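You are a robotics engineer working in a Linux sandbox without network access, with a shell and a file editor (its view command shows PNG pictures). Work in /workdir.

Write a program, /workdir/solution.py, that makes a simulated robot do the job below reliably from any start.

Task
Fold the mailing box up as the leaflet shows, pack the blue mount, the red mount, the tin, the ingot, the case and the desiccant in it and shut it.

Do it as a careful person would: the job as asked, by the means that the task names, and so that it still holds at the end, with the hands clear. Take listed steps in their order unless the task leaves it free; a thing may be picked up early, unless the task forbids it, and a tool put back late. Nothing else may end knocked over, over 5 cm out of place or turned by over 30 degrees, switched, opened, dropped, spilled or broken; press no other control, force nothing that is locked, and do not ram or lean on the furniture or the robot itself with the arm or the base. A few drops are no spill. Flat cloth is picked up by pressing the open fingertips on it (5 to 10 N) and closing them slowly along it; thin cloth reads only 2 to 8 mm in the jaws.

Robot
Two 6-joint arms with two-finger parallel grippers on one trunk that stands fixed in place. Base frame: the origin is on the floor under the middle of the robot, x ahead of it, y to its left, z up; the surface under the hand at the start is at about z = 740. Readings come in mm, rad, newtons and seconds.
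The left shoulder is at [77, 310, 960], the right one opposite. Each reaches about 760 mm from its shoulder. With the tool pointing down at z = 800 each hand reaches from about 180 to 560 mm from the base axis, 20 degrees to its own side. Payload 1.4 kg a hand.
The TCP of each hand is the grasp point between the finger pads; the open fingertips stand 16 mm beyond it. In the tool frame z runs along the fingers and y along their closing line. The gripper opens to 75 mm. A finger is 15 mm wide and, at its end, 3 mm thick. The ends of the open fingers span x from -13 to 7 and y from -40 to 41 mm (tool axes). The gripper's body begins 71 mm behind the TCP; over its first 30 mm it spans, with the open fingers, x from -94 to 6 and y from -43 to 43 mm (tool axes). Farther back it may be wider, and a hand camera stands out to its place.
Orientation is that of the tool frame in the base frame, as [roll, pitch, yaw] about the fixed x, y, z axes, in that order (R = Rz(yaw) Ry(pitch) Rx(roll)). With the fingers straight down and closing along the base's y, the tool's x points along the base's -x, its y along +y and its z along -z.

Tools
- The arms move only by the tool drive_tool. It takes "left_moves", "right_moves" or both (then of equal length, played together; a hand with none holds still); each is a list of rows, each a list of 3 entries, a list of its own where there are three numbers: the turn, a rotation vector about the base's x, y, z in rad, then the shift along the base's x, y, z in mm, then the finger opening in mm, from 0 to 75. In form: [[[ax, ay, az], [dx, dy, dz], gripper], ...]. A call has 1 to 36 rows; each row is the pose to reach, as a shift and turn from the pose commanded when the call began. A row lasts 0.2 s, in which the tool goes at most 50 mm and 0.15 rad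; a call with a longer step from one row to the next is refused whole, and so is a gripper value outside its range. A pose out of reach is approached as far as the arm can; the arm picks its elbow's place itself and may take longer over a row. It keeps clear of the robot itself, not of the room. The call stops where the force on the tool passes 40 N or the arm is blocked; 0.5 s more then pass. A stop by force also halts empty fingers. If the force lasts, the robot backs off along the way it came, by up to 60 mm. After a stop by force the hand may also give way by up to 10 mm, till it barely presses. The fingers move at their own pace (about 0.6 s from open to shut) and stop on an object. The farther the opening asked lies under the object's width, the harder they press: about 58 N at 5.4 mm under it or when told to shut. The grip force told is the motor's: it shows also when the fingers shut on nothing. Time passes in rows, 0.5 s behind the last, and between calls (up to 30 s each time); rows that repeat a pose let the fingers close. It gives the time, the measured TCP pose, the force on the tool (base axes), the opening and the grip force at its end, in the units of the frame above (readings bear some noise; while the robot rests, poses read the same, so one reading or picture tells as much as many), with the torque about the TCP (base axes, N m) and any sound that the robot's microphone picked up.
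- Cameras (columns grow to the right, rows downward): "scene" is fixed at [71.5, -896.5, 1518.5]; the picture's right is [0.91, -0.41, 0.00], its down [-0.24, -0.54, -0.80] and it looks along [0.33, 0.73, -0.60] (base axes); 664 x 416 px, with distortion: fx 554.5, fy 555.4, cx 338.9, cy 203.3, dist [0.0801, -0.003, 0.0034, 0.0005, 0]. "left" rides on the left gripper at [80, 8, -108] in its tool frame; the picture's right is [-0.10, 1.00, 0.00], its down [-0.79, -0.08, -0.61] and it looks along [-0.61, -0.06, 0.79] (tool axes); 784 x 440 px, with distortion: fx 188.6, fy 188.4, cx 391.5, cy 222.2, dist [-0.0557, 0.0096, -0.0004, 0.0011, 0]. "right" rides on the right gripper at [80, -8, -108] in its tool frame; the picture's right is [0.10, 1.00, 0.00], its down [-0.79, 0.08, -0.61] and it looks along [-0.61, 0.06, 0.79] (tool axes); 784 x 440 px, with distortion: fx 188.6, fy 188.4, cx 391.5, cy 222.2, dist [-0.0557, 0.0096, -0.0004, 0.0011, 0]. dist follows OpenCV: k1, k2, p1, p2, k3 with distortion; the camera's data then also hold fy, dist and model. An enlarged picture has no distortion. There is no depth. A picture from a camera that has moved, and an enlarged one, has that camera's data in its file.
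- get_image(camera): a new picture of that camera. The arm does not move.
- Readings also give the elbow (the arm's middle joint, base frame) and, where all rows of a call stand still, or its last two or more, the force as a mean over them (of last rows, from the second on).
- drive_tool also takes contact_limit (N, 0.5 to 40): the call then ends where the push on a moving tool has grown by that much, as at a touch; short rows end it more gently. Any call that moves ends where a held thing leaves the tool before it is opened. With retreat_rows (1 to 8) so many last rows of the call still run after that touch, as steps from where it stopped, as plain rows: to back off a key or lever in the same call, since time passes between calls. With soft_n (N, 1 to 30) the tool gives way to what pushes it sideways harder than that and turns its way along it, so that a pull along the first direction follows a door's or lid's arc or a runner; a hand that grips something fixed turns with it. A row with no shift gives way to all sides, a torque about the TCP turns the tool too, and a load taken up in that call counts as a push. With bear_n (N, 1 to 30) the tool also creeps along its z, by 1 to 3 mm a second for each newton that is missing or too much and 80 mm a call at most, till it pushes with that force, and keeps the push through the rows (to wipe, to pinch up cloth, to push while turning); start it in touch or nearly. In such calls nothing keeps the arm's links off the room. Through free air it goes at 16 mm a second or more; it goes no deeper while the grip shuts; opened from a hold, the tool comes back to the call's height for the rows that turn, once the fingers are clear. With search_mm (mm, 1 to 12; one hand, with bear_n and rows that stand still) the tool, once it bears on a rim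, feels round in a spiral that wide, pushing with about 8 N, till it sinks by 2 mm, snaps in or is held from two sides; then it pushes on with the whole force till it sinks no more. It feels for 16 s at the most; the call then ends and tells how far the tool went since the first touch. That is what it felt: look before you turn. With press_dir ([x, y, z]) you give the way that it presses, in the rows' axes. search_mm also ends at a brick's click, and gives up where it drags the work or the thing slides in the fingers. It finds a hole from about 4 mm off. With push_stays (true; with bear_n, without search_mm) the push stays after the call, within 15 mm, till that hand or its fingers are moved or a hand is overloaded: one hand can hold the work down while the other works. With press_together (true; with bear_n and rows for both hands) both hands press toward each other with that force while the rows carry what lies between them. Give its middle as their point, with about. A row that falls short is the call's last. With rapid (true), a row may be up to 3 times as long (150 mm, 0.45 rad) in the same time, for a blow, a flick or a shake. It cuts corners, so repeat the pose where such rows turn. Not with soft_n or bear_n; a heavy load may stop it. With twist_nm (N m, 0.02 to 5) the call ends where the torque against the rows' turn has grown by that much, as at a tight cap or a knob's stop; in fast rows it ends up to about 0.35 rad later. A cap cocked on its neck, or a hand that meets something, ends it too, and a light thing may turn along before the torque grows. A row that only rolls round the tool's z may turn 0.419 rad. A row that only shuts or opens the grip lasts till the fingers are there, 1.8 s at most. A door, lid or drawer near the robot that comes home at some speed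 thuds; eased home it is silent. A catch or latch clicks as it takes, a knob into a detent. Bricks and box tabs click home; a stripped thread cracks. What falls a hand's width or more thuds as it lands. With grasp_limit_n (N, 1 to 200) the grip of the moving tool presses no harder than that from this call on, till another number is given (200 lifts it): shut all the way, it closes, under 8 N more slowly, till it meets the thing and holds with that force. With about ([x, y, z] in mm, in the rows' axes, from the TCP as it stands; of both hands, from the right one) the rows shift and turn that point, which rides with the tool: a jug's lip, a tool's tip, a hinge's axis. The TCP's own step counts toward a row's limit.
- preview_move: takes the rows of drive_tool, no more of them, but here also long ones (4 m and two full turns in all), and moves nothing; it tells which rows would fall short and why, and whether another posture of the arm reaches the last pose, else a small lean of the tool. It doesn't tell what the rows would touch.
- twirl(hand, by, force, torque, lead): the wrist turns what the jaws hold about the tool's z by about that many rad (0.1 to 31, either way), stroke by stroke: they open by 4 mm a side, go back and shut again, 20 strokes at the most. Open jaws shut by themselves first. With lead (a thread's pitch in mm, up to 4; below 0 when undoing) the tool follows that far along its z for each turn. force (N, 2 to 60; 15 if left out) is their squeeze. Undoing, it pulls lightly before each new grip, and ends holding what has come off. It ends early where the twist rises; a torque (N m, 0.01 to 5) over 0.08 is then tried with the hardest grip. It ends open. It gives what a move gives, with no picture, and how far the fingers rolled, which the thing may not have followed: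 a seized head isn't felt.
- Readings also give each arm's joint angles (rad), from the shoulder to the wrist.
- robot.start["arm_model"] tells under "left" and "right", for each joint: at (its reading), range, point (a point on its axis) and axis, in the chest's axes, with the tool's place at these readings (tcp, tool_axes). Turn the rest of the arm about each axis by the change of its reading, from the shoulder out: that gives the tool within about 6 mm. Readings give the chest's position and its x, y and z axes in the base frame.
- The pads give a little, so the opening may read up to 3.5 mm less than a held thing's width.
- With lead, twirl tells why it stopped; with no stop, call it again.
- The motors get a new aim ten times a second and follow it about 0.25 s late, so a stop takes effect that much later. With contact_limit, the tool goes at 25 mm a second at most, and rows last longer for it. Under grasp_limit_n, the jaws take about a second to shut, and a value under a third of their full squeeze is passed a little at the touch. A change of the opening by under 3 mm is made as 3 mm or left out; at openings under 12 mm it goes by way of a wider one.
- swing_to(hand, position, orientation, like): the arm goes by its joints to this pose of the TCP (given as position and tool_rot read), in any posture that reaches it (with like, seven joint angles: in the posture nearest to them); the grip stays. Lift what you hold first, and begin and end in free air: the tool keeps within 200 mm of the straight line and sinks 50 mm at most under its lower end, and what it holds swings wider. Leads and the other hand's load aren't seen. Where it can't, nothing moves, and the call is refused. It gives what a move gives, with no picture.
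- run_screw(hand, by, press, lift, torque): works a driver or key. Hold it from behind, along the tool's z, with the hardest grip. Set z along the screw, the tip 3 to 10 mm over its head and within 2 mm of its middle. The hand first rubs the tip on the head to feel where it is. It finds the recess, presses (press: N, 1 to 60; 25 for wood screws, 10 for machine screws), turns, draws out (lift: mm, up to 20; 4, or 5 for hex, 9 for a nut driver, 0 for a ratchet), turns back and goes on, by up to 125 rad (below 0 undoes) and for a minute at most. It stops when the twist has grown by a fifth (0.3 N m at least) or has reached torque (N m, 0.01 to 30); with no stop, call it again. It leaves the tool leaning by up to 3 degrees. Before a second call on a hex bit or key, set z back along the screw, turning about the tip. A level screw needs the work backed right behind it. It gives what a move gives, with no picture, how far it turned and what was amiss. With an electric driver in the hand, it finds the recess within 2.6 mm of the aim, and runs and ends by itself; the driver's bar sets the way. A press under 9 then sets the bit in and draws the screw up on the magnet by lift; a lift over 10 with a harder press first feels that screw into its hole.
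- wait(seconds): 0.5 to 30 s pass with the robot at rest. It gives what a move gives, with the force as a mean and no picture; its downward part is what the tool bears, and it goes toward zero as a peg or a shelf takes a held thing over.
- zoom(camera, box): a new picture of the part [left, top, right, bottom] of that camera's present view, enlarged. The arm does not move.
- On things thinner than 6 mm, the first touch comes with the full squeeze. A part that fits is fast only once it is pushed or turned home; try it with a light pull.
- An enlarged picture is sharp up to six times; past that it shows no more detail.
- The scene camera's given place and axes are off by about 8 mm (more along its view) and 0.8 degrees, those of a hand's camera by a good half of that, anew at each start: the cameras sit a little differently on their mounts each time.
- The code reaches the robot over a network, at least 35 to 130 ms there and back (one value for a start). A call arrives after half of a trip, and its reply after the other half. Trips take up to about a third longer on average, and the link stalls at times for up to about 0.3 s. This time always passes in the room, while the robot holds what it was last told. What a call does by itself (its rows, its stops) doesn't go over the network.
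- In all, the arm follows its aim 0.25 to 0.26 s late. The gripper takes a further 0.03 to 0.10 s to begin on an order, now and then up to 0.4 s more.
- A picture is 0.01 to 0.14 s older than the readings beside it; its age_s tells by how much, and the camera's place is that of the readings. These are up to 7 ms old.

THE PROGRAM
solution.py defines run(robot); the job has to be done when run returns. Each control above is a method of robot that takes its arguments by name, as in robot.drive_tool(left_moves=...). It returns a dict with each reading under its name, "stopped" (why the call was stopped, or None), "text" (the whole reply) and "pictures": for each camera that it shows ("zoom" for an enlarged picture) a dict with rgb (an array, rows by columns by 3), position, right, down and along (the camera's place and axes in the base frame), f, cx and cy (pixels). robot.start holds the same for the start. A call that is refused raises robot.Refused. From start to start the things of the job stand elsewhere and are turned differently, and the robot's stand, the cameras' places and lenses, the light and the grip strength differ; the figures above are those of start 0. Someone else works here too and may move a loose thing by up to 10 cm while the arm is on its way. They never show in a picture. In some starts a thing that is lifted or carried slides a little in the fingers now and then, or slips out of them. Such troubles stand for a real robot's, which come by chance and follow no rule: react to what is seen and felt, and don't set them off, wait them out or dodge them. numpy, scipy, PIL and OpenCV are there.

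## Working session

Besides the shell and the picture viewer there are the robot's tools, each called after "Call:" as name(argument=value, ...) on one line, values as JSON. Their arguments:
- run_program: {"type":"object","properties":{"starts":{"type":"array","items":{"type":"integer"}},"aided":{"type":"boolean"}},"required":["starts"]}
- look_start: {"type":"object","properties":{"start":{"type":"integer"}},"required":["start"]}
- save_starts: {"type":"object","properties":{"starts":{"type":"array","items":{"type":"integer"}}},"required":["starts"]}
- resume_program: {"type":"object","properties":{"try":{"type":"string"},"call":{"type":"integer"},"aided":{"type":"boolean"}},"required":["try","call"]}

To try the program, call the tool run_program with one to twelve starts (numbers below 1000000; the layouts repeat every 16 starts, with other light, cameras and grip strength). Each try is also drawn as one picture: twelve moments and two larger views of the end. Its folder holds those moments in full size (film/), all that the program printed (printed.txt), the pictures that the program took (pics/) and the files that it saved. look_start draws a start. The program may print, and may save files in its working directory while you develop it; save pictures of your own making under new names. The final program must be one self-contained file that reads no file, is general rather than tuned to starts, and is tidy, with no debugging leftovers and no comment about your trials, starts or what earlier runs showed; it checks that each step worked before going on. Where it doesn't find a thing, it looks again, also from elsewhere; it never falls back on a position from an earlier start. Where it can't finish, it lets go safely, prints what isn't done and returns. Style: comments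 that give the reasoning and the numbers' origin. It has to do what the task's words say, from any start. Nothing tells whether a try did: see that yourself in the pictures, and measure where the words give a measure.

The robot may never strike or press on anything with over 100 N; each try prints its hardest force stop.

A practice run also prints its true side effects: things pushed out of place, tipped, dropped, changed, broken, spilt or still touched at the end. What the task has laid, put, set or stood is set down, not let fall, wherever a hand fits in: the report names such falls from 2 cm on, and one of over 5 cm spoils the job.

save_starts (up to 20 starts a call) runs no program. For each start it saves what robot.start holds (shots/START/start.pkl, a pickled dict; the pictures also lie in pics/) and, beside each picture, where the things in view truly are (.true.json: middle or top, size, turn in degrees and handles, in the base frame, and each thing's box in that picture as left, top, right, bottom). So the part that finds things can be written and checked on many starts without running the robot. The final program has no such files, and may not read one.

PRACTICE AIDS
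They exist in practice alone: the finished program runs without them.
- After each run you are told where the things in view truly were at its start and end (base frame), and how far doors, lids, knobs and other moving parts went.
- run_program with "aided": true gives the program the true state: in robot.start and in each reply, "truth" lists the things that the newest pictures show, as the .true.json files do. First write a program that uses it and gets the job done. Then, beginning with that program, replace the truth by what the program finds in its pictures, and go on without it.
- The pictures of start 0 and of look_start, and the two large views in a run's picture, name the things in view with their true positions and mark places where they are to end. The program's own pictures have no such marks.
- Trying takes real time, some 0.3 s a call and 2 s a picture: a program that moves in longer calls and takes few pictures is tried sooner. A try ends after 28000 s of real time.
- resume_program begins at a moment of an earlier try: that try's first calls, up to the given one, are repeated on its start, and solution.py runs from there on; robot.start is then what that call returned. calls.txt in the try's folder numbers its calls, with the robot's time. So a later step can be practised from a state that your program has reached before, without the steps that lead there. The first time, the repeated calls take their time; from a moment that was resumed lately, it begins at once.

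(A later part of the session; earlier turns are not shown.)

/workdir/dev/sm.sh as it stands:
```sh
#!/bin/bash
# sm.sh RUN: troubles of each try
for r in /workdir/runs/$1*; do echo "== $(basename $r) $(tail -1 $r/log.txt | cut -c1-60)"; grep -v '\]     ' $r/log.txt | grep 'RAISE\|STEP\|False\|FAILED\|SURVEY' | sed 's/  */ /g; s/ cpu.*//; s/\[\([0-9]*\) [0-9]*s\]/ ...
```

Call:
run_program(starts=[131,120,141,143,114,117,118,112,147,151], aided=true)

```text
start 131: the program ran to its end; ended at 1458 s after 840 calls; force stops 0; side effects: none; picture: runs/098_start131/film.png
truly, at the start (base frame, mm): mailing box middle [439.0, 158.0, 741.0], turned 25.0 degrees; blue mount middle [504.0, -249.0, 749.0], turned -175.0 degrees; mailing box inside top [439.0, 160.0, 743.0], turned 25.0 degrees; red mount middle [375.0, -230.0, 749.0], turned 161.0 degrees; tin middle [355.0, -140.0, 750.0], turned -3.0 degrees; ingot middle [619.0, -74.0, 748.0], turned -90.0 degrees; case middle [486.0, -177.0, 749.0], turned 17.0 degrees; desiccant middle [719.0, -162.0, 751.0], turned 105.0 degrees; mailing box left side middle [330.0, 108.0, 741.0], turned to 0.0 degrees (shut 90.0, open 0.0); mailing box left front ear middle [377.0, 6.0, 741.0], turned to -0.0 degrees (shut 90.0, open 0.0); mailing box left back ear middle [284.0, 208.0, 741.0], turned to 0.0 degrees (shut 90.0, open 0.0); mailing box front wall middle [486.0, 57.0, 741.0], turned to -0.0 degrees (shut 90.0, open 0.0); mailing box wall top middle [497.0, 32.0, 741.0], turned to -0.0 degrees (shut 90.0, open 0.0); mailing box inner wall middle [508.0, 8.0, 741.0], turned to -0.0 degrees (shut 90.0, open 0.0); mailing box back wall middle [393.0, 259.0, 741.0], turned to -0.0 degrees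 (shut 90.0, open 0.0); mailing box left lid wing middle [248.0, 312.0, 741.0], turned to 0.0 degrees (shut 90.0, open 0.0)
truly, at the end (base frame, mm): mailing box back wall middle [392.0, 138.0, 766.0], turned to 87.5 degrees (shut 90.0, open 0.0); mailing box right side middle [491.0, 53.0, 766.0], turned to 89.5 degrees (shut 90.0, open 0.0); leaflet middle [760.0, 231.0, 873.0], turned -80.0 degrees; mailing box lid middle [394.0, 58.0, 787.0], turned to 94.3 degrees (shut 90.0, open 0.0); mailing box wall top middle [397.0, -33.0, 790.0], turned to 80.2 degrees (shut 90.0, open 0.0); mailing box left lid wing middle [302.0, 53.0, 768.0], turned to 88.0 degrees (shut 90.0, open 0.0); mailing box left side middle [298.0, 48.0, 766.0], turned to 90.2 degrees (shut 90.0, open 0.0); mailing box front wall middle [397.0, -36.0, 766.0], turned to 89.5 degrees (shut 90.0, open 0.0)
truly, parts that move: mailing box left side turns from 90 (shut) to 0 (open) degrees: 0 at the start, -0.2 to 144.3 on the way, 90.2 at the end; mailing box left front ear turns from 90 (shut) to 0 (open) degrees: -0 at the start, -22.7 to 146 on the way, 89.6 at the end; mailing box left back ear turns from 90 (shut) to 0 (open) degrees: 0 at the start, -22.7 to 143.7 on the way, 89.4 at the end; mailing box front wall turns from 90 (shut) to 0 (open) degrees: -0 at the start, -1.8 to 91.1 on the way, 89.5 at the end; mailing box wall top turns from 90 (shut) to 0 (open) degrees: -0 at the start, -0.1 to 97.6 on the way, 80.2 at the end; mailing box inner wall turns from 90 (shut) to 0 (open) degrees: -0 at the start, -0 to 109.7 on the way, 98.8 at the end; mailing box back wall turns from 90 (shut) to 0 (open) degrees: -0 at the start, -1.9 to 90.5 on the way, 87.5 at the end; mailing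 box left lid wing turns from 90 (shut) to 0 (open) degrees: 0 at the start, 0 to 151.5 on the way, 88 at the end

start 120: the program ran to its end; ended at 1462 s after 842 calls; force stops 0; side effects: none; picture: runs/098_start120/film.png
truly, at the start (base frame, mm): mailing box middle [442.0, 260.0, 741.0], turned 6.0 degrees; blue mount middle [461.0, -214.0, 749.0], turned -122.0 degrees; mailing box inside top [442.0, 261.0, 743.0], turned 6.0 degrees; red mount middle [297.0, -22.0, 749.0], turned 44.0 degrees; tin middle [362.0, -301.0, 750.0], turned 99.0 degrees; ingot middle [477.0, 10.0, 748.0], turned -9.0 degrees; case middle [476.0, -122.0, 749.0], turned 105.0 degrees; desiccant middle [613.0, -97.0, 751.0], turned -170.0 degrees; mailing box left front ear middle [334.0, 135.0, 741.0], turned to -0.0 degrees (shut 90.0, open 0.0); mailing box left side middle [322.0, 247.0, 741.0], turned to 0.0 degrees (shut 90.0, open 0.0); mailing box front wall middle [453.0, 149.0, 741.0], turned to -0.0 degrees (shut 90.0, open 0.0); mailing box wall top middle [456.0, 122.0, 741.0], turned to -0.0 degrees (shut 90.0, open 0.0); mailing box inner wall middle [459.0, 95.0, 741.0], turned to 0.0 degrees (shut 90.0, open 0.0); mailing box left back ear middle [311.0, 357.0, 741.0], turned to 0.0 degrees (shut 90.0, open 0.0); mailing box right front ear middle [573.0, 160.0, 741.0], turned to -0.0 degrees (shut 90.0, open 0.0); mailing box back wall middle [431.0, 370.0, 741.0], turned to -0.0 degrees (shut 90.0, open 0.0)
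truly, at the end (base frame, mm): mailing box inside top [422.0, 47.0, 743.0], turned 1.0 degrees; mailing box back wall middle [421.0, 133.0, 766.0], turned to 87.5 degrees (shut 90.0, open 0.0); leaflet middle [740.0, 248.0, 873.0], turned -83.0 degrees; mailing box right side middle [519.0, 47.0, 766.0], turned to 89.6 degrees (shut 90.0, open 0.0); mailing box lid middle [422.0, 52.0, 786.0], turned to 94.7 degrees (shut 90.0, open 0.0); mailing box wall top middle [424.0, -38.0, 790.0], turned to 81.2 degrees (shut 90.0, open 0.0); mailing box left lid wing middle [329.0, 49.0, 768.0], turned to 88.0 degrees (shut 90.0, open 0.0); mailing box front wall middle [424.0, -41.0, 766.0], turned to 89.5 degrees (shut 90.0, open 0.0); mailing box left side middle [326.0, 44.0, 766.0], turned to 90.1 degrees (shut 90.0, open 0.0); mailing box inner wall middle [423.0, -34.0, 767.0], turned to 97.8 degrees (shut 90.0, open 0.0)
truly, parts that move: mailing box left front ear turns from 90 (shut) to 0 (open) degrees: -0 at the start, -22.8 to 146.2 on the way, 89.6 at the end; mailing box left side turns from 90 (shut) to 0 (open) degrees: 0 at the start, 0 to 146 on the way, 90.1 at the end; mailing box front wall turns from 90 (shut) to 0 (open) degrees: -0 at the start, -2.3 to 91.2 on the way, 89.5 at the end; mailing box wall top turns from 90 (shut) to 0 (open) degrees: -0 at the start, -0.1 to 98.2 on the way, 81.2 at the end; mailing box inner wall turns from 90 (shut) to 0 (open) degrees: 0 at the start, 0 to 110.2 on the way, 97.8 at the end; mailing box left back ear turns from 90 (shut) to 0 (open) degrees: 0 at the start, -23.2 to 143.5 on the way, 89.4 at the end; mailing box right front ear turns from 90 (shut) to 0 (open) degrees: -0 at the start, -25.9 to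 140.9 on the way, 89.6 at the end; mailing box back wall turns from 90 (shut) to 0 (open) degrees: -0 at the start, -2.1 to 90.5 on the way, 87.5 at the end

start 141: the program ran to its end; ended at 1597 s after 893 calls; force stops 0; side effects: none; picture: runs/098_start141/film.png
truly, at the start (base frame, mm): mailing box middle [478.0, 179.0, 741.0], turned 16.0 degrees; blue mount middle [655.0, -156.0, 749.0], turned -60.0 degrees; mailing box inside top [477.0, 181.0, 743.0], turned 16.0 degrees; red mount middle [410.0, -144.0, 749.0], turned 35.0 degrees; tin middle [513.0, -129.0, 750.0], turned 108.0 degrees; ingot middle [414.0, -56.0, 748.0], turned 98.0 degrees; case middle [416.0, -244.0, 749.0], turned -131.0 degrees; desiccant middle [560.0, -54.0, 751.0], turned -179.0 degrees; mailing box left side middle [362.0, 145.0, 741.0], turned to 0.0 degrees (shut 90.0, open 0.0); mailing box left front ear middle [394.0, 37.0, 741.0], turned to -0.0 degrees (shut 90.0, open 0.0); mailing box left back ear middle [331.0, 251.0, 741.0], turned to 0.0 degrees (shut 90.0, open 0.0); mailing box inner wall middle [524.0, 21.0, 741.0], turned to 0.0 degrees (shut 90.0, open 0.0); mailing box wall top middle [517.0, 47.0, 741.0], turned to -0.0 degrees (shut 90.0, open 0.0); mailing box front wall middle [509.0, 73.0, 741.0], turned to -0.0 degrees (shut 90.0, open 0.0); mailing box back wall middle [446.0, 286.0, 741.0], turned to -0.0 degrees (shut 90.0, open 0.0); mailing box left lid wing middle [310.0, 359.0, 741.0], turned to 0.0 degrees (shut 90.0, open 0.0)
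truly, at the end (base frame, mm): mailing box middle [406.0, 46.0, 741.0], turned 1.0 degrees; blue mount middle [456.0, 86.0, 752.0], turned -43.0 degrees; mailing box inside top [406.0, 48.0, 743.0], turned 1.0 degrees; red mount middle [403.0, 86.0, 752.0], turned 157.0 degrees; tin middle [350.0, 82.0, 753.0], turned 127.0 degrees; ingot middle [460.0, 19.0, 751.0], turned -89.0 degrees; case middle [411.0, 21.0, 752.0], turned -89.0 degrees; desiccant middle [357.0, 12.0, 754.0], turned 154.0 degrees; mailing box right back ear middle [475.0, 130.0, 766.0], turned to 89.6 degrees (shut 90.0, open 0.0); mailing box back wall middle [405.0, 134.0, 766.0], turned to 87.5 degrees (shut 90.0, open 0.0); mailing box left back ear middle [335.0, 128.0, 766.0], turned to 89.4 degrees (shut 90.0, open 0.0); mailing box right side middle [503.0, 48.0, 766.0], turned to 89.5 degrees (shut 90.0, open 0.0); mailing box lid middle [406.0, 53.0, 787.0], turned to 94.2 degrees (shut 90.0, open 0.0); leaflet middle [785.0, 248.0, 873.0], turned -91.0 degrees; mailing box wall top middle [408.0, -38.0, 790.0], turned to 80.0 degrees (shut 90.0, open 0.0); mailing box left lid wing middle [314.0, 49.0, 768.0], turned to 89.2 degrees (shut 90.0, open 0.0)
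truly, parts that move: mailing box left side turns from 90 (shut) to 0 (open) degrees: 0 at the start, 0 to 144.2 on the way, 89.8 at the end; mailing box left front ear turns from 90 (shut) to 0 (open) degrees: -0 at the start, -22.6 to 146.1 on the way, 89.6 at the end; mailing box left back ear turns from 90 (shut) to 0 (open) degrees: 0 at the start, -22.6 to 143.6 on the way, 89.4 at the end; mailing box inner wall turns from 90 (shut) to 0 (open) degrees: 0 at the start, 0 to 110.6 on the way, 99 at the end; mailing box wall top turns from 90 (shut) to 0 (open) degrees: -0 at the start, -0.1 to 97.8 on the way, 80 at the end; mailing box front wall turns from 90 (shut) to 0 (open) degrees: -0 at the start, -2.2 to 91.2 on the way, 89.5 at the end; mailing box back wall turns from 90 (shut) to 0 (open) degrees: -0 at the start, -2 to 90.5 on the way, 87.5 at the end; mailing box left lid wing turns from 90 (shut) to 0 (open) degrees: 0 at the start, 0 to 153.4 on the way, 89.2 at the end

start 143: the program ran to its end; ended at 1557 s after 874 calls; force stops 1, the hardest at 40 N; side effects: none; picture: runs/098_start143/film.png
truly, at the start (base frame, mm): mailing box middle [448.0, 135.0, 741.0], turned -10.0 degrees; blue mount middle [648.0, -8.0, 749.0], turned -154.0 degrees; mailing box inside top [449.0, 137.0, 743.0], turned -10.0 degrees; red mount middle [436.0, -128.0, 749.0], turned 71.0 degrees; tin middle [666.0, -188.0, 750.0], turned 111.0 degrees; ingot middle [323.0, -84.0, 748.0], turned 136.0 degrees; case middle [514.0, -100.0, 749.0], turned 23.0 degrees; desiccant middle [395.0, -225.0, 751.0], turned -125.0 degrees; mailing box inner wall middle [421.0, -28.0, 741.0], turned to 0.0 degrees (shut 90.0, open 0.0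); mailing box wall top middle [425.0, -1.0, 741.0], turned to -0.0 degrees (shut 90.0, open 0.0); mailing box left front ear middle [311.0, 44.0, 741.0], turned to -0.0 degrees (shut 90.0, open 0.0); mailing box left side middle [329.0, 155.0, 741.0], turned to 0.0 degrees (shut 90.0, open 0.0); mailing box front wall middle [430.0, 26.0, 741.0], turned to -0.0 degrees (shut 90.0, open 0.0); mailing box right front ear middle [548.0, 4.0, 741.0], turned to -0.0 degrees (shut 90.0, open 0.0); mailing box left back ear middle [348.0, 264.0, 741.0], turned to 0.0 degrees (shut 90.0, open 0.0); mailing box back wall middle [467.0, 244.0, 741.0], turned to -0.0 degrees (shut 90.0, open 0.0)
truly, at the end (base frame, mm): mailing box middle [404.0, 49.0, 741.0], turned 1.0 degrees; blue mount middle [455.0, 89.0, 752.0], turned -132.0 degrees; mailing box inside top [404.0, 51.0, 743.0], turned 1.0 degrees; red mount middle [402.0, 89.0, 752.0], turned 69.0 degrees; ingot middle [455.0, 19.0, 751.0], turned 93.0 degrees; case middle [405.0, 19.0, 752.0], turned -89.0 degrees; desiccant middle [354.0, 15.0, 754.0], turned -138.0 degrees; mailing box back wall middle [402.0, 137.0, 766.0], turned to 87.5 degrees (shut 90.0, open 0.0); mailing box left back ear middle [332.0, 131.0, 765.0], turned to 89.4 degrees (shut 90.0, open 0.0); leaflet middle [767.0, 342.0, 873.0], turned -97.0 degrees; mailing box right side middle [501.0, 52.0, 766.0], turned to 89.7 degrees (shut 90.0, open 0.0); mailing box lid middle [404.0, 56.0, 786.0], turned to 94.8 degrees (shut 90.0, open 0.0); mailing box wall top middle [406.0, -34.0, 790.0], turned to 81.2 degrees (shut 90.0, open 0.0); mailing box left lid wing middle [311.0, 52.0, 767.0], turned to 88.0 degrees (shut 90.0, open 0.0);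 mailing box front wall middle [406.0, -37.0, 766.0], turned to 89.5 degrees (shut 90.0, open 0.0); mailing box left side middle [308.0, 47.0, 766.0], turned to 90.3 degrees (shut 90.0, open 0.0)
truly, parts that move: mailing box inner wall turns from 90 (shut) to 0 (open) degrees: 0 at the start, 0 to 108.9 on the way, 97.8 at the end; mailing box wall top turns from 90 (shut) to 0 (open) degrees: -0 at the start, -0.1 to 98.2 on the way, 81.2 at the end; mailing box left front ear turns from 90 (shut) to 0 (open) degrees: -0 at the start, -12.4 to 145.7 on the way, 89.6 at the end; mailing box left side turns from 90 (shut) to 0 (open) degrees: 0 at the start, 0 to 142 on the way, 90.3 at the end; mailing box front wall turns from 90 (shut) to 0 (open) degrees: -0 at the start, -1.3 to 91.5 on the way, 89.5 at the end; mailing box right front ear turns from 90 (shut) to 0 (open) degrees: -0 at the start, -25.4 to 145.2 on the way, 89.6 at the end; mailing box left back ear turns from 90 (shut) to 0 (open) degrees: 0 at the start, -12.7 to 143.9 on the way, 89.4 at the end; mailing box back wall turns from 90 (shut) to 0 (open) degrees: -0 at the start, -1.9 to 90.5 on the way, 87.5 at the end

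start 114: the program ran to its end; ended at 1903 s after 1123 calls; force stops 1, the hardest at 40 N; side effects: none; picture: runs/098_start114/film.png
truly, at the start (base frame, mm): mailing box middle [363.0, 121.0, 741.0], turned -15.0 degrees; blue mount middle [325.0, -118.0, 749.0], turned 123.0 degrees; mailing box inside top [364.0, 123.0, 743.0], turned -15.0 degrees; red mount middle [447.0, -154.0, 749.0], turned -4.0 degrees; tin middle [226.0, -216.0, 750.0], turned -33.0 degrees; ingot middle [425.0, -288.0, 748.0], turned 118.0 degrees; case middle [521.0, -114.0, 749.0], turned 45.0 degrees; desiccant middle [522.0, -42.0, 751.0], turned 105.0 degrees; mailing box left front ear middle [217.0, 44.0, 741.0], turned to -0.0 degrees (shut 90.0, open 0.0); mailing box front wall middle [334.0, 14.0, 741.0], turned to -0.0 degrees (shut 90.0, open 0.0); mailing box wall top middle [327.0, -12.0, 741.0], turned to -0.0 degrees (shut 90.0, open 0.0); mailing box left side middle [247.0, 153.0, 741.0], turned to 0.0 degrees (shut 90.0, open 0.0); mailing box inner wall middle [320.0, -38.0, 741.0], turned to 0.0 degrees (shut 90.0, open 0.0); mailing box right front ear middle [450.0, -19.0, 741.0], turned to -0.0 degrees (shut 90.0, open 0.0); mailing box left back ear middle [276.0, 259.0, 741.0], turned to 0.0 degrees (shut 90.0, open 0.0); mailing box back wall middle [392.0, 228.0, 741.0], turned to -0.0 degrees (shut 90.0, open 0.0)
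truly, at the end (base frame, mm): mailing box middle [395.0, 52.0, 741.0], turned 2.0 degrees; blue mount middle [448.0, 94.0, 752.0], turned 113.0 degrees; mailing box inside top [395.0, 54.0, 743.0], turned 2.0 degrees; mailing box right back ear middle [463.0, 137.0, 766.0], turned to 89.8 degrees (shut 90.0, open 0.0); mailing box back wall middle [393.0, 140.0, 766.0], turned to 87.5 degrees (shut 90.0, open 0.0); mailing box left back ear middle [324.0, 133.0, 765.0], turned to 89.4 degrees (shut 90.0, open 0.0); mailing box right lid wing middle [488.0, 59.0, 767.0], turned to 87.8 degrees (shut 90.0, open 0.0); mailing box right side middle [492.0, 55.0, 766.0], turned to 89.7 degrees (shut 90.0, open 0.0); leaflet middle [755.0, 220.0, 873.0], turned -91.0 degrees; mailing box lid middle [395.0, 59.0, 786.0], turned to 94.8 degrees (shut 90.0, open 0.0); mailing box wall top middle [398.0, -31.0, 790.0], turned to 80.1 degrees (shut 90.0, open 0.0); mailing box left front ear middle [331.0, -33.0, 766.0], turned to 89.6 degrees (shut 90.0, open 0.0); mailing box left lid wing middle [303.0, 54.0, 767.0], turned to 89.3 degrees (shut 90.0, open 0.0); mailing box front wall middle [398.0, -35.0, 766.0], turned to 89.5 degrees (shut 90.0, open 0.0); mailing box left side middle [299.0, 49.0, 766.0], turned to 90.0 degrees (shut 90.0, open 0.0); mailing box inner wall middle [398.0, -28.0, 767.0], turned to 99.0 degrees (shut 90.0, open 0.0)
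truly, parts that move: mailing box left front ear turns from 90 (shut) to 0 (open) degrees: -0 at the start, -22 to 145.9 on the way, 89.6 at the end; mailing box front wall turns from 90 (shut) to 0 (open) degrees: -0 at the start, -0.7 to 90.9 on the way, 89.5 at the end; mailing box wall top turns from 90 (shut) to 0 (open) degrees: -0 at the start, -0.1 to 97.7 on the way, 80.1 at the end; mailing box left side turns from 90 (shut) to 0 (open) degrees: 0 at the start, 0 to 145.7 on the way, 90 at the end; mailing box inner wall turns from 90 (shut) to 0 (open) degrees: 0 at the start, 0 to 110.7 on the way, 99 at the end; mailing box right front ear turns from 90 (shut) to 0 (open) degrees: -0 at the start, -25 to 146 on the way, 89.6 at the end; mailing box left back ear turns from 90 (shut) to 0 (open) degrees: 0 at the start, -22.4 to 143.5 on the way, 89.4 at the end; mailing box back wall turns from 90 (shut) to 0 (open) degrees: -0 at the start, -1.9 to 90.5 on the way, 87.5 at the end

start 117: the program ran to its end; ended at 1478 s after 838 calls; force stops 0; side effects: none; picture: runs/098_start117/film.png
truly, at the start (base frame, mm): mailing box middle [380.0, 240.0, 741.0], turned 16.0 degrees; blue mount middle [249.0, -110.0, 749.0], turned -25.0 degrees; mailing box inside top [380.0, 241.0, 743.0], turned 16.0 degrees; red mount middle [432.0, -36.0, 749.0], turned -152.0 degrees; tin middle [564.0, -172.0, 750.0], turned -179.0 degrees; ingot middle [459.0, -114.0, 748.0], turned -18.0 degrees; case middle [341.0, -162.0, 749.0], turned 111.0 degrees; desiccant middle [568.0, 26.0, 751.0], turned 45.0 degrees; mailing box left front ear middle [296.0, 98.0, 741.0], turned to -0.0 degrees (shut 90.0, open 0.0); mailing box left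 side middle [264.0, 206.0, 741.0], turned to 0.0 degrees (shut 90.0, open 0.0); mailing box front wall middle [411.0, 133.0, 741.0], turned to -0.0 degrees (shut 90.0, open 0.0); mailing box wall top middle [419.0, 107.0, 741.0], turned to -0.0 degrees (shut 90.0, open 0.0); mailing box inner wall middle [426.0, 81.0, 741.0], turned to 0.0 degrees (shut 90.0, open 0.0); mailing box left back ear middle [234.0, 312.0, 741.0], turned to 0.0 degrees (shut 90.0, open 0.0); mailing box back wall middle [349.0, 346.0, 741.0], turned to -0.0 degrees (shut 90.0, open 0.0); mailing box right front ear middle [527.0, 165.0, 741.0], turned to -0.0 degrees (shut 90.0, open 0.0)
truly, at the end (base frame, mm): mailing box inside top [396.0, 54.0, 743.0], turned 1.0 degrees; mailing box back wall middle [394.0, 140.0, 766.0], turned to 87.5 degrees (shut 90.0, open 0.0); leaflet middle [721.0, 319.0, 873.0], turned -74.0 degrees; mailing box right side middle [493.0, 54.0, 766.0], turned to 89.5 degrees (shut 90.0, open 0.0); mailing box lid middle [396.0, 59.0, 787.0], turned to 94.3 degrees (shut 90.0, open 0.0); mailing box wall top middle [398.0, -31.0, 790.0], turned to 81.0 degrees (shut 90.0, open 0.0); mailing box left lid wing middle [304.0, 55.0, 768.0], turned to 88.0 degrees (shut 90.0, open 0.0); mailing box front wall middle [398.0, -35.0, 766.0], turned to 89.5 degrees (shut 90.0, open 0.0); mailing box left side middle [300.0, 50.0, 766.0], turned to 90.2 degrees (shut 90.0, open 0.0); mailing box lid flap middle [398.0, -23.0, 765.0], turned to 85.4 degrees (shut 90.0, open 0.0)
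truly, parts that move: mailing box left front ear turns from 90 (shut) to 0 (open) degrees: -0 at the start, -22.2 to 145.9 on the way, 89.6 at the end; mailing box left side turns from 90 (shut) to 0 (open) degrees: 0 at the start, 0 to 145.8 on the way, 90.2 at the end; mailing box front wall turns from 90 (shut) to 0 (open) degrees: -0 at the start, -0.9 to 90.8 on the way, 89.5 at the end; mailing box wall top turns from 90 (shut) to 0 (open) degrees: -0 at the start, -0.1 to 98.1 on the way, 81 at the end; mailing box inner wall turns from 90 (shut) to 0 (open) degrees: 0 at the start, 0 to 109.7 on the way, 98.1 at the end; mailing box left back ear turns from 90 (shut) to 0 (open) degrees: 0 at the start, -22.6 to 144.1 on the way, 89.4 at the end; mailing box back wall turns from 90 (shut) to 0 (open) degrees: -0 at the start, -2 to 90.5 on the way, 87.5 at the end; mailing box right front ear turns from 90 (shut) to 0 (open) degrees: -0 at the start, -26.3 to 146.5 on the way, 89.6 at the end

start 118: the program ran to its end; ended at 1625 s after 960 calls; force stops 0; side effects: none; picture: runs/098_start118/film.png
truly, at the start (base frame, mm): mailing box middle [342.0, 243.0, 741.0], turned -33.0 degrees; blue mount middle [241.0, -19.0, 749.0], turned -110.0 degrees; mailing box inside top [342.0, 244.0, 743.0], turned -33.0 degrees; red mount middle [312.0, -42.0, 749.0], turned 84.0 degrees; tin middle [237.0, -99.0, 750.0], turned 5.0 degrees; ingot middle [394.0, 32.0, 748.0], turned 66.0 degrees; case middle [579.0, -141.0, 749.0], turned 2.0 degrees; desiccant middle [353.0, -104.0, 751.0], turned 85.0 degrees; mailing box front wall middle [281.0, 150.0, 741.0], turned to -0.0 degrees (shut 90.0, open 0.0); mailing box right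 side middle [443.0, 177.0, 741.0], turned to 0.0 degrees (shut 90.0, open 0.0); mailing box wall top middle [266.0, 127.0, 741.0], turned to -0.0 degrees (shut 90.0, open 0.0); mailing box right front ear middle [382.0, 83.0, 741.0], turned to 0.0 degrees (shut 90.0, open 0.0); mailing box inner wall middle [252.0, 104.0, 741.0], turned to -0.0 degrees (shut 90.0, open 0.0); mailing box back wall middle [402.0, 335.0, 741.0], turned to 0.0 degrees (shut 90.0, open 0.0); mailing box left side middle [240.0, 308.0, 741.0], turned to -0.0 degrees (shut 90.0, open 0.0); mailing box left front ear middle [179.0, 214.0, 741.0], turned to -0.0 degrees (shut 90.0, open 0.0)
truly, at the end (base frame, mm): mailing box middle [402.0, 50.0, 741.0], turned 1.0 degrees; mailing box inside top [402.0, 52.0, 743.0], turned 1.0 degrees; mailing box right back ear middle [470.0, 135.0, 766.0], turned to 89.6 degrees (shut 90.0, open 0.0); mailing box back wall middle [400.0, 138.0, 766.0], turned to 87.4 degrees (shut 90.0, open 0.0); leaflet middle [709.0, 405.0, 873.0], turned -98.0 degrees; mailing box left back ear middle [331.0, 132.0, 765.0], turned to 89.4 degrees (shut 90.0, open 0.0); mailing box right lid wing middle [495.0, 57.0, 769.0], turned to 88.5 degrees (shut 90.0, open 0.0); mailing box right side middle [499.0, 53.0, 766.0], turned to 89.4 degrees (shut 90.0, open 0.0); mailing box lid middle [402.0, 57.0, 788.0], turned to 93.9 degrees (shut 90.0, open 0.0); mailing box wall top middle [404.0, -33.0, 790.0], turned to 80.2 degrees (shut 90.0, open 0.0); mailing box left front ear middle [337.0, -35.0, 765.0], turned to 89.6 degrees (shut 90.0, open 0.0); mailing box left lid wing middle [310.0, 52.0, 769.0], turned to 87.9 degrees (shut 90.0, open 0.0); mailing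 box front wall middle [404.0, -36.0, 766.0], turned to 89.5 degrees (shut 90.0, open 0.0); mailing box left side middle [306.0, 48.0, 766.0], turned to 90.1 degrees (shut 90.0, open 0.0); mailing box inner wall middle [404.0, -29.0, 767.0], turned to 98.9 degrees (shut 90.0, open 0.0)
truly, parts that move: mailing box front wall turns from 90 (shut) to 0 (open) degrees: -0 at the start, -0.6 to 91.4 on the way, 89.5 at the end; mailing box right side turns from 90 (shut) to 0 (open) degrees: 0 at the start, 0 to 147.7 on the way, 89.4 at the end; mailing box wall top turns from 90 (shut) to 0 (open) degrees: -0 at the start, -0.1 to 97.9 on the way, 80.2 at the end; mailing box right front ear turns from 90 (shut) to 0 (open) degrees: 0 at the start, -27.8 to 146 on the way, 89.6 at the end; mailing box inner wall turns from 90 (shut) to 0 (open) degrees: -0 at the start, -0 to 110.6 on the way, 98.9 at the end; mailing box back wall turns from 90 (shut) to 0 (open) degrees: 0 at the start, -2.1 to 90.5 on the way, 87.4 at the end; mailing box left side turns from 90 (shut) to 0 (open) degrees: -0 at the start, -0 to 141.3 on the way, 90.1 at the end; mailing box left front ear turns from 90 (shut) to 0 (open) degrees: -0 at the start, -10.8 to 146.1 on the way, 89.6 at the end

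start 112: the program ran to its end; ended at 1625 s after 949 calls; force stops 1, the hardest at 40 N; side effects: none; picture: runs/098_start112/film.png
truly, at the start (base frame, mm): mailing box middle [472.0, 135.0, 741.0], turned -4.0 degrees; blue mount middle [483.0, -168.0, 749.0], turned -172.0 degrees; mailing box inside top [472.0, 136.0, 743.0], turned -4.0 degrees; red mount middle [461.0, -232.0, 749.0], turned -87.0 degrees; tin middle [357.0, -108.0, 750.0], turned 60.0 degrees; ingot middle [621.0, -52.0, 748.0], turned 140.0 degrees; case middle [346.0, -244.0, 749.0], turned -65.0 degrees; desiccant middle [504.0, -103.0, 751.0], turned 147.0 degrees; mailing box left front ear middle [345.0, 30.0, 741.0], turned to -0.0 degrees (shut 90.0, open 0.0); mailing box left side middle [352.0, 143.0, 741.0], turned to 0.0 degrees (shut 90.0, open 0.0); mailing box front wall middle [465.0, 24.0, 741.0], turned to -0.0 degrees (shut 90.0, open 0.0); mailing box wall top middle [463.0, -3.0, 741.0], turned to -0.0 degrees (shut 90.0, open 0.0); mailing box inner wall middle [461.0, -30.0, 741.0], turned to 0.0 degrees (shut 90.0, open 0.0); mailing box left back ear middle [359.0, 253.0, 741.0], turned to 0.0 degrees (shut 90.0, open 0.0); mailing box back wall middle [479.0, 245.0, 741.0], turned to -0.0 degrees (shut 90.0, open 0.0); mailing box right front ear middle [585.0, 15.0, 741.0], turned to -0.0 degrees (shut 90.0, open 0.0)
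truly, at the end (base frame, mm): mailing box middle [401.0, 48.0, 741.0], turned 1.0 degrees; mailing box inside top [401.0, 49.0, 743.0], turned 1.0 degrees; tin middle [346.0, 84.0, 753.0], turned -6.0 degrees; mailing box right back ear middle [469.0, 132.0, 766.0], turned to 89.7 degrees (shut 90.0, open 0.0); mailing box back wall middle [400.0, 135.0, 766.0], turned to 87.5 degrees (shut 90.0, open 0.0); mailing box left back ear middle [330.0, 130.0, 765.0], turned to 89.5 degrees (shut 90.0, open 0.0); mailing box right lid wing middle [493.0, 54.0, 768.0], turned to 88.1 degrees (shut 90.0, open 0.0); mailing box right side middle [497.0, 49.0, 766.0], turned to 89.5 degrees (shut 90.0, open 0.0); mailing box lid middle [401.0, 55.0, 787.0], turned to 94.2 degrees (shut 90.0, open 0.0); mailing box wall top middle [402.0, -36.0, 790.0], turned to 80.0 degrees (shut 90.0, open 0.0); mailing box left lid wing middle [308.0, 51.0, 768.0], turned to 89.1 degrees (shut 90.0, open 0.0); mailing box left front ear middle [335.0, -37.0, 765.0], turned to 89.6 degrees (shut 90.0, open 0.0); leaflet middle [788.0, 120.0, 873.0], turned -84.0 degrees; mailing box front wall middle [402.0, -39.0, 766.0], turned to 89.5 degrees (shut 90.0, open 0.0); mailing box left side middle [305.0, 46.0, 766.0], turned to 90.6 degrees (shut 90.0, open 0.0); mailing box inner wall middle [402.0, -32.0, 767.0], turned to 99.1 degrees (shut 90.0, open 0.0)
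truly, parts that move: mailing box left front ear turns from 90 (shut) to 0 (open) degrees: -0 at the start, -21 to 145.7 on the way, 89.6 at the end; mailing box left side turns from 90 (shut) to 0 (open) degrees: 0 at the start, 0 to 145.3 on the way, 90.6 at the end; mailing box front wall turns from 90 (shut) to 0 (open) degrees: -0 at the start, -1.2 to 91.1 on the way, 89.5 at the end; mailing box wall top turns from 90 (shut) to 0 (open) degrees: -0 at the start, -0.1 to 98.1 on the way, 80 at the end; mailing box inner wall turns from 90 (shut) to 0 (open) degrees: 0 at the start, 0 to 110.6 on the way, 99.1 at the end; mailing box left back ear turns from 90 (shut) to 0 (open) degrees: 0 at the start, -21.4 to 144 on the way, 89.5 at the end; mailing box back wall turns from 90 (shut) to 0 (open) degrees: -0 at the start, -1.9 to 90.5 on the way, 87.5 at the end; mailing box right front ear turns from 90 (shut) to 0 (open) degrees: -0 at the start, -25.3 to 145.4 on the way, 89.6 at the end

start 147: the program ran to its end; ended at 1517 s after 850 calls; force stops 0; side effects: none; picture: runs/098_start147/film.png
truly, at the start (base frame, mm): mailing box middle [440.0, 158.0, 741.0], turned 25.0 degrees; blue mount middle [504.0, -249.0, 749.0], turned -175.0 degrees; mailing box inside top [439.0, 159.0, 743.0], turned 25.0 degrees; red mount middle [374.0, -230.0, 749.0], turned 161.0 degrees; tin middle [355.0, -140.0, 750.0], turned -3.0 degrees; ingot middle [619.0, -74.0, 748.0], turned -90.0 degrees; case middle [486.0, -177.0, 749.0], turned 17.0 degrees; desiccant middle [719.0, -162.0, 751.0], turned 105.0 degrees; mailing box left side middle [330.0, 108.0, 741.0], turned to 0.0 degrees (shut 90.0, open 0.0); mailing box left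 front ear middle [377.0, 6.0, 741.0], turned to -0.0 degrees (shut 90.0, open 0.0); mailing box left back ear middle [284.0, 208.0, 741.0], turned to 0.0 degrees (shut 90.0, open 0.0); mailing box inner wall middle [508.0, 8.0, 741.0], turned to -0.0 degrees (shut 90.0, open 0.0); mailing box back wall middle [393.0, 259.0, 741.0], turned to -0.0 degrees (shut 90.0, open 0.0); mailing box front wall middle [486.0, 57.0, 741.0], turned to -0.0 degrees (shut 90.0, open 0.0); mailing box wall top middle [497.0, 32.0, 741.0], turned to -0.0 degrees (shut 90.0, open 0.0); mailing box left lid wing middle [248.0, 312.0, 741.0], turned to 0.0 degrees (shut 90.0, open 0.0)
truly, at the end (base frame, mm): mailing box inside top [396.0, 55.0, 743.0], turned 2.0 degrees; mailing box back wall middle [393.0, 141.0, 766.0], turned to 87.5 degrees (shut 90.0, open 0.0); mailing box right side middle [492.0, 56.0, 766.0], turned to 89.5 degrees (shut 90.0, open 0.0); leaflet middle [760.0, 231.0, 873.0], turned -81.0 degrees; mailing box lid middle [396.0, 60.0, 787.0], turned to 94.3 degrees (shut 90.0, open 0.0); mailing box wall top middle [398.0, -30.0, 790.0], turned to 80.1 degrees (shut 90.0, open 0.0); mailing box left lid wing middle [303.0, 55.0, 768.0], turned to 88.0 degrees (shut 90.0, open 0.0); mailing box left side middle [299.0, 51.0, 766.0], turned to 90.2 degrees (shut 90.0, open 0.0); mailing box front wall middle [398.0, -33.0, 766.0], turned to 89.5 degrees (shut 90.0, open 0.0); mailing box inner wall middle [398.0, -26.0, 767.0], turned to 99.0 degrees (shut 90.0, open 0.0)
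truly, parts that move: mailing box left side turns from 90 (shut) to 0 (open) degrees: 0 at the start, 0 to 144.4 on the way, 90.2 at the end; mailing box left front ear turns from 90 (shut) to 0 (open) degrees: -0 at the start, -22.7 to 145.4 on the way, 89.6 at the end; mailing box left back ear turns from 90 (shut) to 0 (open) degrees: 0 at the start, -22.7 to 144.3 on the way, 89.4 at the end; mailing box inner wall turns from 90 (shut) to 0 (open) degrees: -0 at the start, -0 to 111.1 on the way, 99 at the end; mailing box back wall turns from 90 (shut) to 0 (open) degrees: -0 at the start, -2 to 90.5 on the way, 87.5 at the end; mailing box front wall turns from 90 (shut) to 0 (open) degrees: -0 at the start, -0.6 to 91 on the way, 89.5 at the end; mailing box wall top turns from 90 (shut) to 0 (open) degrees: -0 at the start, -0.1 to 97.6 on the way, 80.1 at the end; mailing box left lid wing turns from 90 (shut) to 0 (open) degrees: 0 at the start, 0 to 150.7 on the way, 88 at the end

start 151: the program ran to its end; ended at 1722 s after 1006 calls; force stops 0; side effects: none; picture: runs/098_start151/film.png
truly, at the start (base frame, mm): mailing box middle [468.0, 92.0, 741.0], turned -3.0 degrees; blue mount middle [373.0, -186.0, 749.0], turned -61.0 degrees; mailing box inside top [468.0, 94.0, 743.0], turned -3.0 degrees; red mount middle [502.0, -272.0, 749.0], turned -158.0 degrees; tin middle [481.0, -377.0, 750.0], turned 49.0 degrees; ingot middle [696.0, -197.0, 748.0], turned -62.0 degrees; case middle [607.0, -236.0, 749.0], turned 175.0 degrees; desiccant middle [401.0, -302.0, 751.0], turned 25.0 degrees; mailing box left front ear middle [342.0, -14.0, 741.0], turned to -0.0 degrees (shut 90.0, open 0.0); mailing box left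 side middle [348.0, 99.0, 741.0], turned to 0.0 degrees (shut 90.0, open 0.0); mailing box left back ear middle [354.0, 209.0, 741.0], turned to 0.0 degrees (shut 90.0, open 0.0); mailing box front wall middle [463.0, -18.0, 741.0], turned to -0.0 degrees (shut 90.0, open 0.0); mailing box wall top middle [461.0, -45.0, 741.0], turned to -0.0 degrees (shut 90.0, open 0.0); mailing box inner wall middle [460.0, -72.0, 741.0], turned to 0.0 degrees (shut 90.0, open 0.0); mailing box back wall middle [474.0, 203.0, 741.0], turned to -0.0 degrees (shut 90.0, open 0.0); mailing box left lid wing middle [369.0, 317.0, 741.0], turned to 0.0 degrees (shut 90.0, open 0.0)
truly, at the end (base frame, mm): mailing box inside top [393.0, 52.0, 743.0], turned 2.0 degrees; mailing box back wall middle [391.0, 138.0, 766.0], turned to 87.5 degrees (shut 90.0, open 0.0); mailing box right side middle [490.0, 53.0, 766.0], turned to 89.5 degrees (shut 90.0, open 0.0); mailing box lid middle [393.0, 57.0, 787.0], turned to 94.3 degrees (shut 90.0, open 0.0); mailing box wall top middle [395.0, -33.0, 790.0], turned to 80.8 degrees (shut 90.0, open 0.0); mailing box left lid wing middle [301.0, 52.0, 768.0], turned to 88.9 degrees (shut 90.0, open 0.0); mailing box front wall middle [395.0, -37.0, 766.0], turned to 89.5 degrees (shut 90.0, open 0.0); mailing box left side middle [297.0, 48.0, 766.0], turned to 90.3 degrees (shut 90.0, open 0.0); leaflet middle [776.0, 100.0, 873.0], turned -78.0 degrees
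truly, parts that move: mailing box left front ear turns from 90 (shut) to 0 (open) degrees: -0 at the start, -22.1 to 145.9 on the way, 89.6 at the end; mailing box left side turns from 90 (shut) to 0 (open) degrees: 0 at the start, -0.1 to 145.8 on the way, 90.3 at the end; mailing box left back ear turns from 90 (shut) to 0 (open) degrees: 0 at the start, -22.4 to 143 on the way, 89.4 at the end; mailing box front wall turns from 90 (shut) to 0 (open) degrees: -0 at the start, -0.7 to 90.9 on the way, 89.5 at the end; mailing box wall top turns from 90 (shut) to 0 (open) degrees: -0 at the start, -0.1 to 98.1 on the way, 80.8 at the end; mailing box inner wall turns from 90 (shut) to 0 (open) degrees: 0 at the start, 0 to 105.5 on the way, 98.3 at the end; mailing box back wall turns from 90 (shut) to 0 (open) degrees: -0 at the start, -2 to 90.5 on the way, 87.5 at the end; mailing box left lid wing turns from 90 (shut) to 0 (open) degrees: 0 at the start, 0 to 153.2 on the way, 88.9 at the end
```

```bash
cd /workdir; dev/sm.sh 098 110 60; grep -h PLACED runs/098*/log.txt | sed 's/\[[0-9]* [0-9]*s\] PLACED//' | python3 -c "
import sys,re,numpy as np
R=[]
for l in sys.stdin:
    n=[float(x) for x in re.findall(r'-?\d+\.?\d*(?:e-?\d+)?',l)]
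    R.append([n[0]-n[3],n[1]-n[4],n[6],n[7]])
R=np.array(R);print(len(R),R.mean(0).round(1),R.std(0).round(2),R.min(0).round(2),R.max(0).round(2))"
```

```text
60 [-0.2 -2.2  0.9 13.8] [1.91 1.62 0.09 1.98] [-5.1  -6.    0.68  9.3 ] [ 3.    2.    0.96 17.13]bash: dev/sm.sh: Permission denied
```

View /workdir/runs/098_start131/film.png

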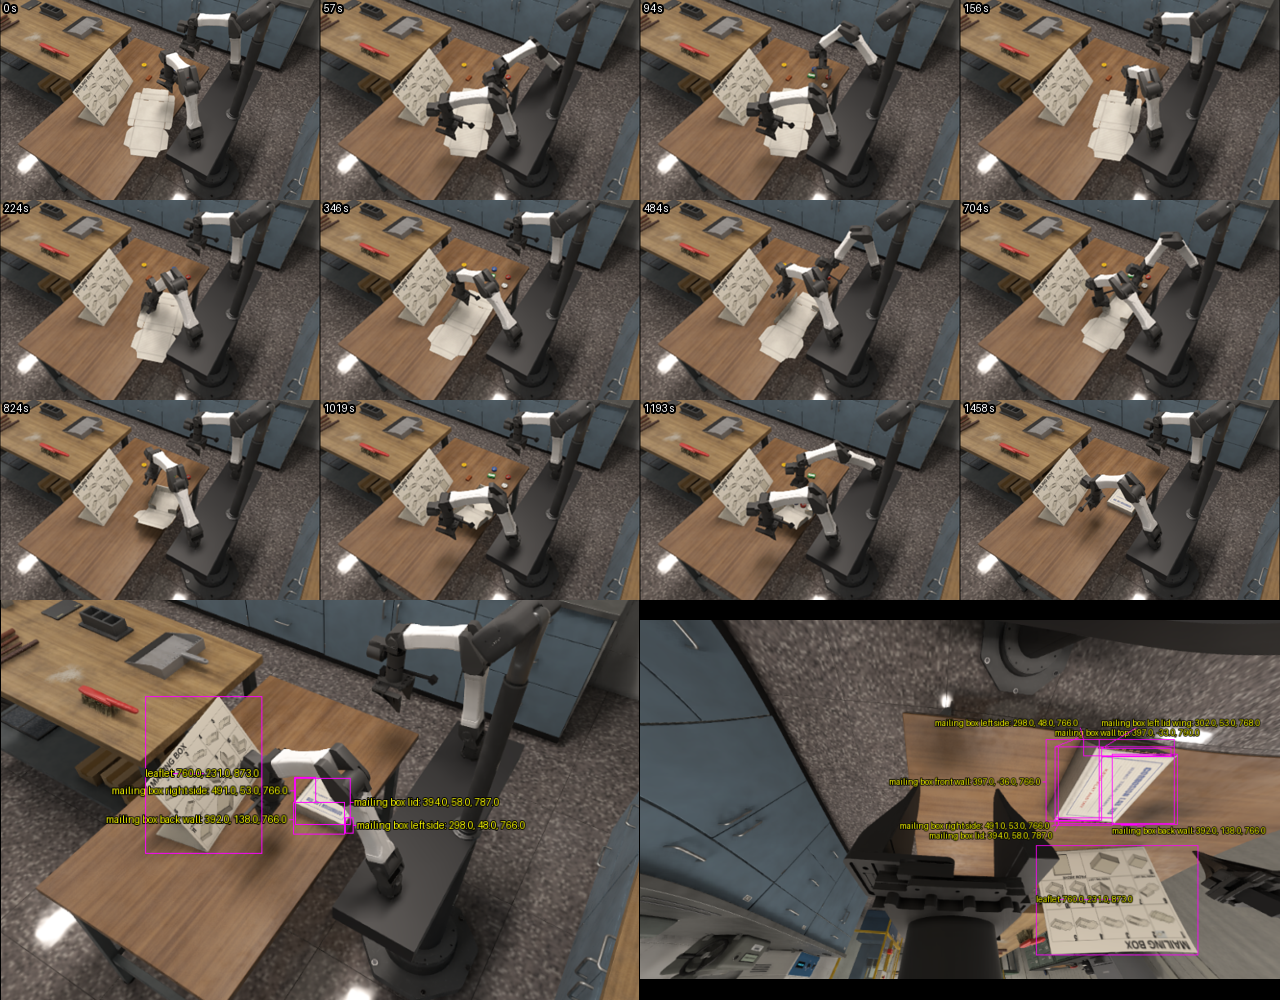

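```bash
cd /workdir; chmod +x dev/*.sh; dev/sm.sh 098 120 60 | sed 's/|[0-9]* \(gauge\|clear_way\|far_side\|near_side\|front_ears\|crease_front_wall\|front_wall\|back_ears\|back_wall\|wings\|flap\|pack\|shut\|end\)\b/|\1/g'; for r in runs/098*; do echo $(basename $r) fork $(grep -c FORK $r/log.txt) looks $(grep -c LOOK $r/log.txt) draw $(grep -c draw_near $r/log.txt) seat $(grep -c 'seat_tabs' $r/log.txt) pwt $(grep -c press_wall_top $r/log.txt) $(tail -2 $r/log.txt | head -1 | grep -o 'cpu.*'); done
```

```text
== 098_start112 [949 1625s] DONE
0 gauge|clear_way|97 S|148 S|far_side|177 LOOK False|232 RAISE the left hand is not where it was sent move:334 fork:1443 g:59 stand_up:1486|near_side|front_ears|crease_front_wall|front_wall|back_ears|back_wall|wings|flap|pack|shut|end|
== 098_start114 [1123 1903s] DONE
0 gauge|clear_way|97 S|far_side|195 RAISE the left hand is not where it was sent move:334 fork:1443 g:59 stand_up:1486|near_side|292 RAISE row 11 (left hand): the held thing left the tool move:334 stand_up:1499 act:1589 repeat:1346|front_ears|crease_front_wall|front_wall|back_ears|back_wall|wings|flap|pack|823 RAISE row 1 (right hand): the held thing left the tool swing:363 convey:1207 transfer:1256 g:59|826 TRANSFER blue mount False|846 S|903 RAISE right row 1 (row 1: the arm would meet the robot's body; short by 18.0 mm and 0.0 rad) move:334 transfer:1252 |906 TRANSFER tin False|926 S|932 RAISE right row 2 (row 2: the arm would meet the robot's body; short by 10.0 mm and 0.0 rad) move:334 transfer:1252 |935 TRANSFER tin False|955 S|shut|end|
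== 098_start117 [838 1478s] DONE
0 gauge|clear_way|97 S|far_side|near_side|front_ears|crease_front_wall|front_wall|back_ears|back_wall|wings|flap|pack|618 TRANSFER blue mount False|637 S|shut|end|
== 098_start118 [960 1625s] DONE
0 gauge|clear_way|97 S|far_side|181 RAISE row 7 (left hand): the arm was blocked (hand on something outside) move:334 fork:1436 g:59 stand_up:1486|204 RAISE row 7 (left hand): the arm was blocked (hand on something outside) move:334 fork:1436 g:59 stand_up:1486|near_side|front_ears|crease_front_wall|front_wall|back_ears|back_wall|wings|flap|pack|803 S|841 S|841 SPY False|841 TRANSFER case False|860 S|shut|end|
== 098_start120 [842 1462s] DONE
0 gauge|clear_way|97 S|far_side|near_side|front_ears|crease_front_wall|front_wall|back_ears|back_wall|wings|flap|pack|shut|end|
== 098_start131 [840 1458s] DONE
0 gauge|clear_way|97 S|far_side|near_side|front_ears|crease_front_wall|front_wall|back_ears|back_wall|wings|flap|pack|730 TRANSFER desiccant False|749 S|shut|end|
== 098_start141 [893 1596s] DONE
0 gauge|clear_way|97 S|far_side|near_side|front_ears|crease_front_wall|front_wall|back_ears|back_wall|wings|flap|pack|692 RAISE a pose is out of the right arm's reach travel:882 view:862 spy:1179 g:59|shut|end|
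== 098_start143 [874 1556s] DONE
0 gauge|clear_way|97 S|far_side|204 RAISE row 7 (left hand): FORCE at 40 N  move:334 fork:1436 g:59 stand_up:1486|near_side|front_ears|crease_front_wall|front_wall|back_ears|back_wall|wings|flap|pack|656 RAISE a pose is out of the right arm's reach travel:882 view:862 spy:1179 g:59|shut|end|
== 098_start147 [850 1517s] DONE
0 gauge|clear_way|97 S|far_side|near_side|front_ears|crease_front_wall|front_wall|back_ears|back_wall|wings|flap|pack|740 TRANSFER desiccant False|759 S|shut|end|
== 098_start151 [1006 1722s] DONE
0 gauge|clear_way|97 S|far_side|near_side|front_ears|crease_front_wall|front_wall|back_ears|back_wall|wings|flap|pack|704 TRANSFER ingot False|723 S|731 TRANSFER ingot False|750 S|758 TRANSFER ingot False|777 S|785 TRANSFER ingot False|804 S|812 TRANSFER ingot False|831 S|882 RAISE row 8 (right hand): the held thing left the tool swing:363 convey:1207 transfer:1256 g:59|885 TRANSFER case False|905 S|shut|end|
098_start112 fork 7 looks 41 draw 0 seat 41 pwt 0 cpu 59
098_start114 fork 5 looks 41 draw 0 seat 96 pwt 0 cpu 82
098_start117 fork 6 looks 33 draw 0 seat 14 pwt 0 cpu 74
098_start118 fork 6 looks 36 draw 0 seat 8 pwt 0 cpu 64
098_start120 fork 8 looks 37 draw 0 seat 7 pwt 0 cpu 57
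098_start131 fork 6 looks 36 draw 5 seat 8 pwt 0 cpu 72
098_start141 fork 10 looks 41 draw 0 seat 15 pwt 0 cpu 60
098_start143 fork 6 looks 37 draw 0 seat 17 pwt 0 cpu 72
098_start147 fork 6 looks 36 draw 5 seat 18 pwt 0 cpu 71
098_start151 fork 7 looks 38 draw 25 seat 22 pwt 0 cpu 75
```

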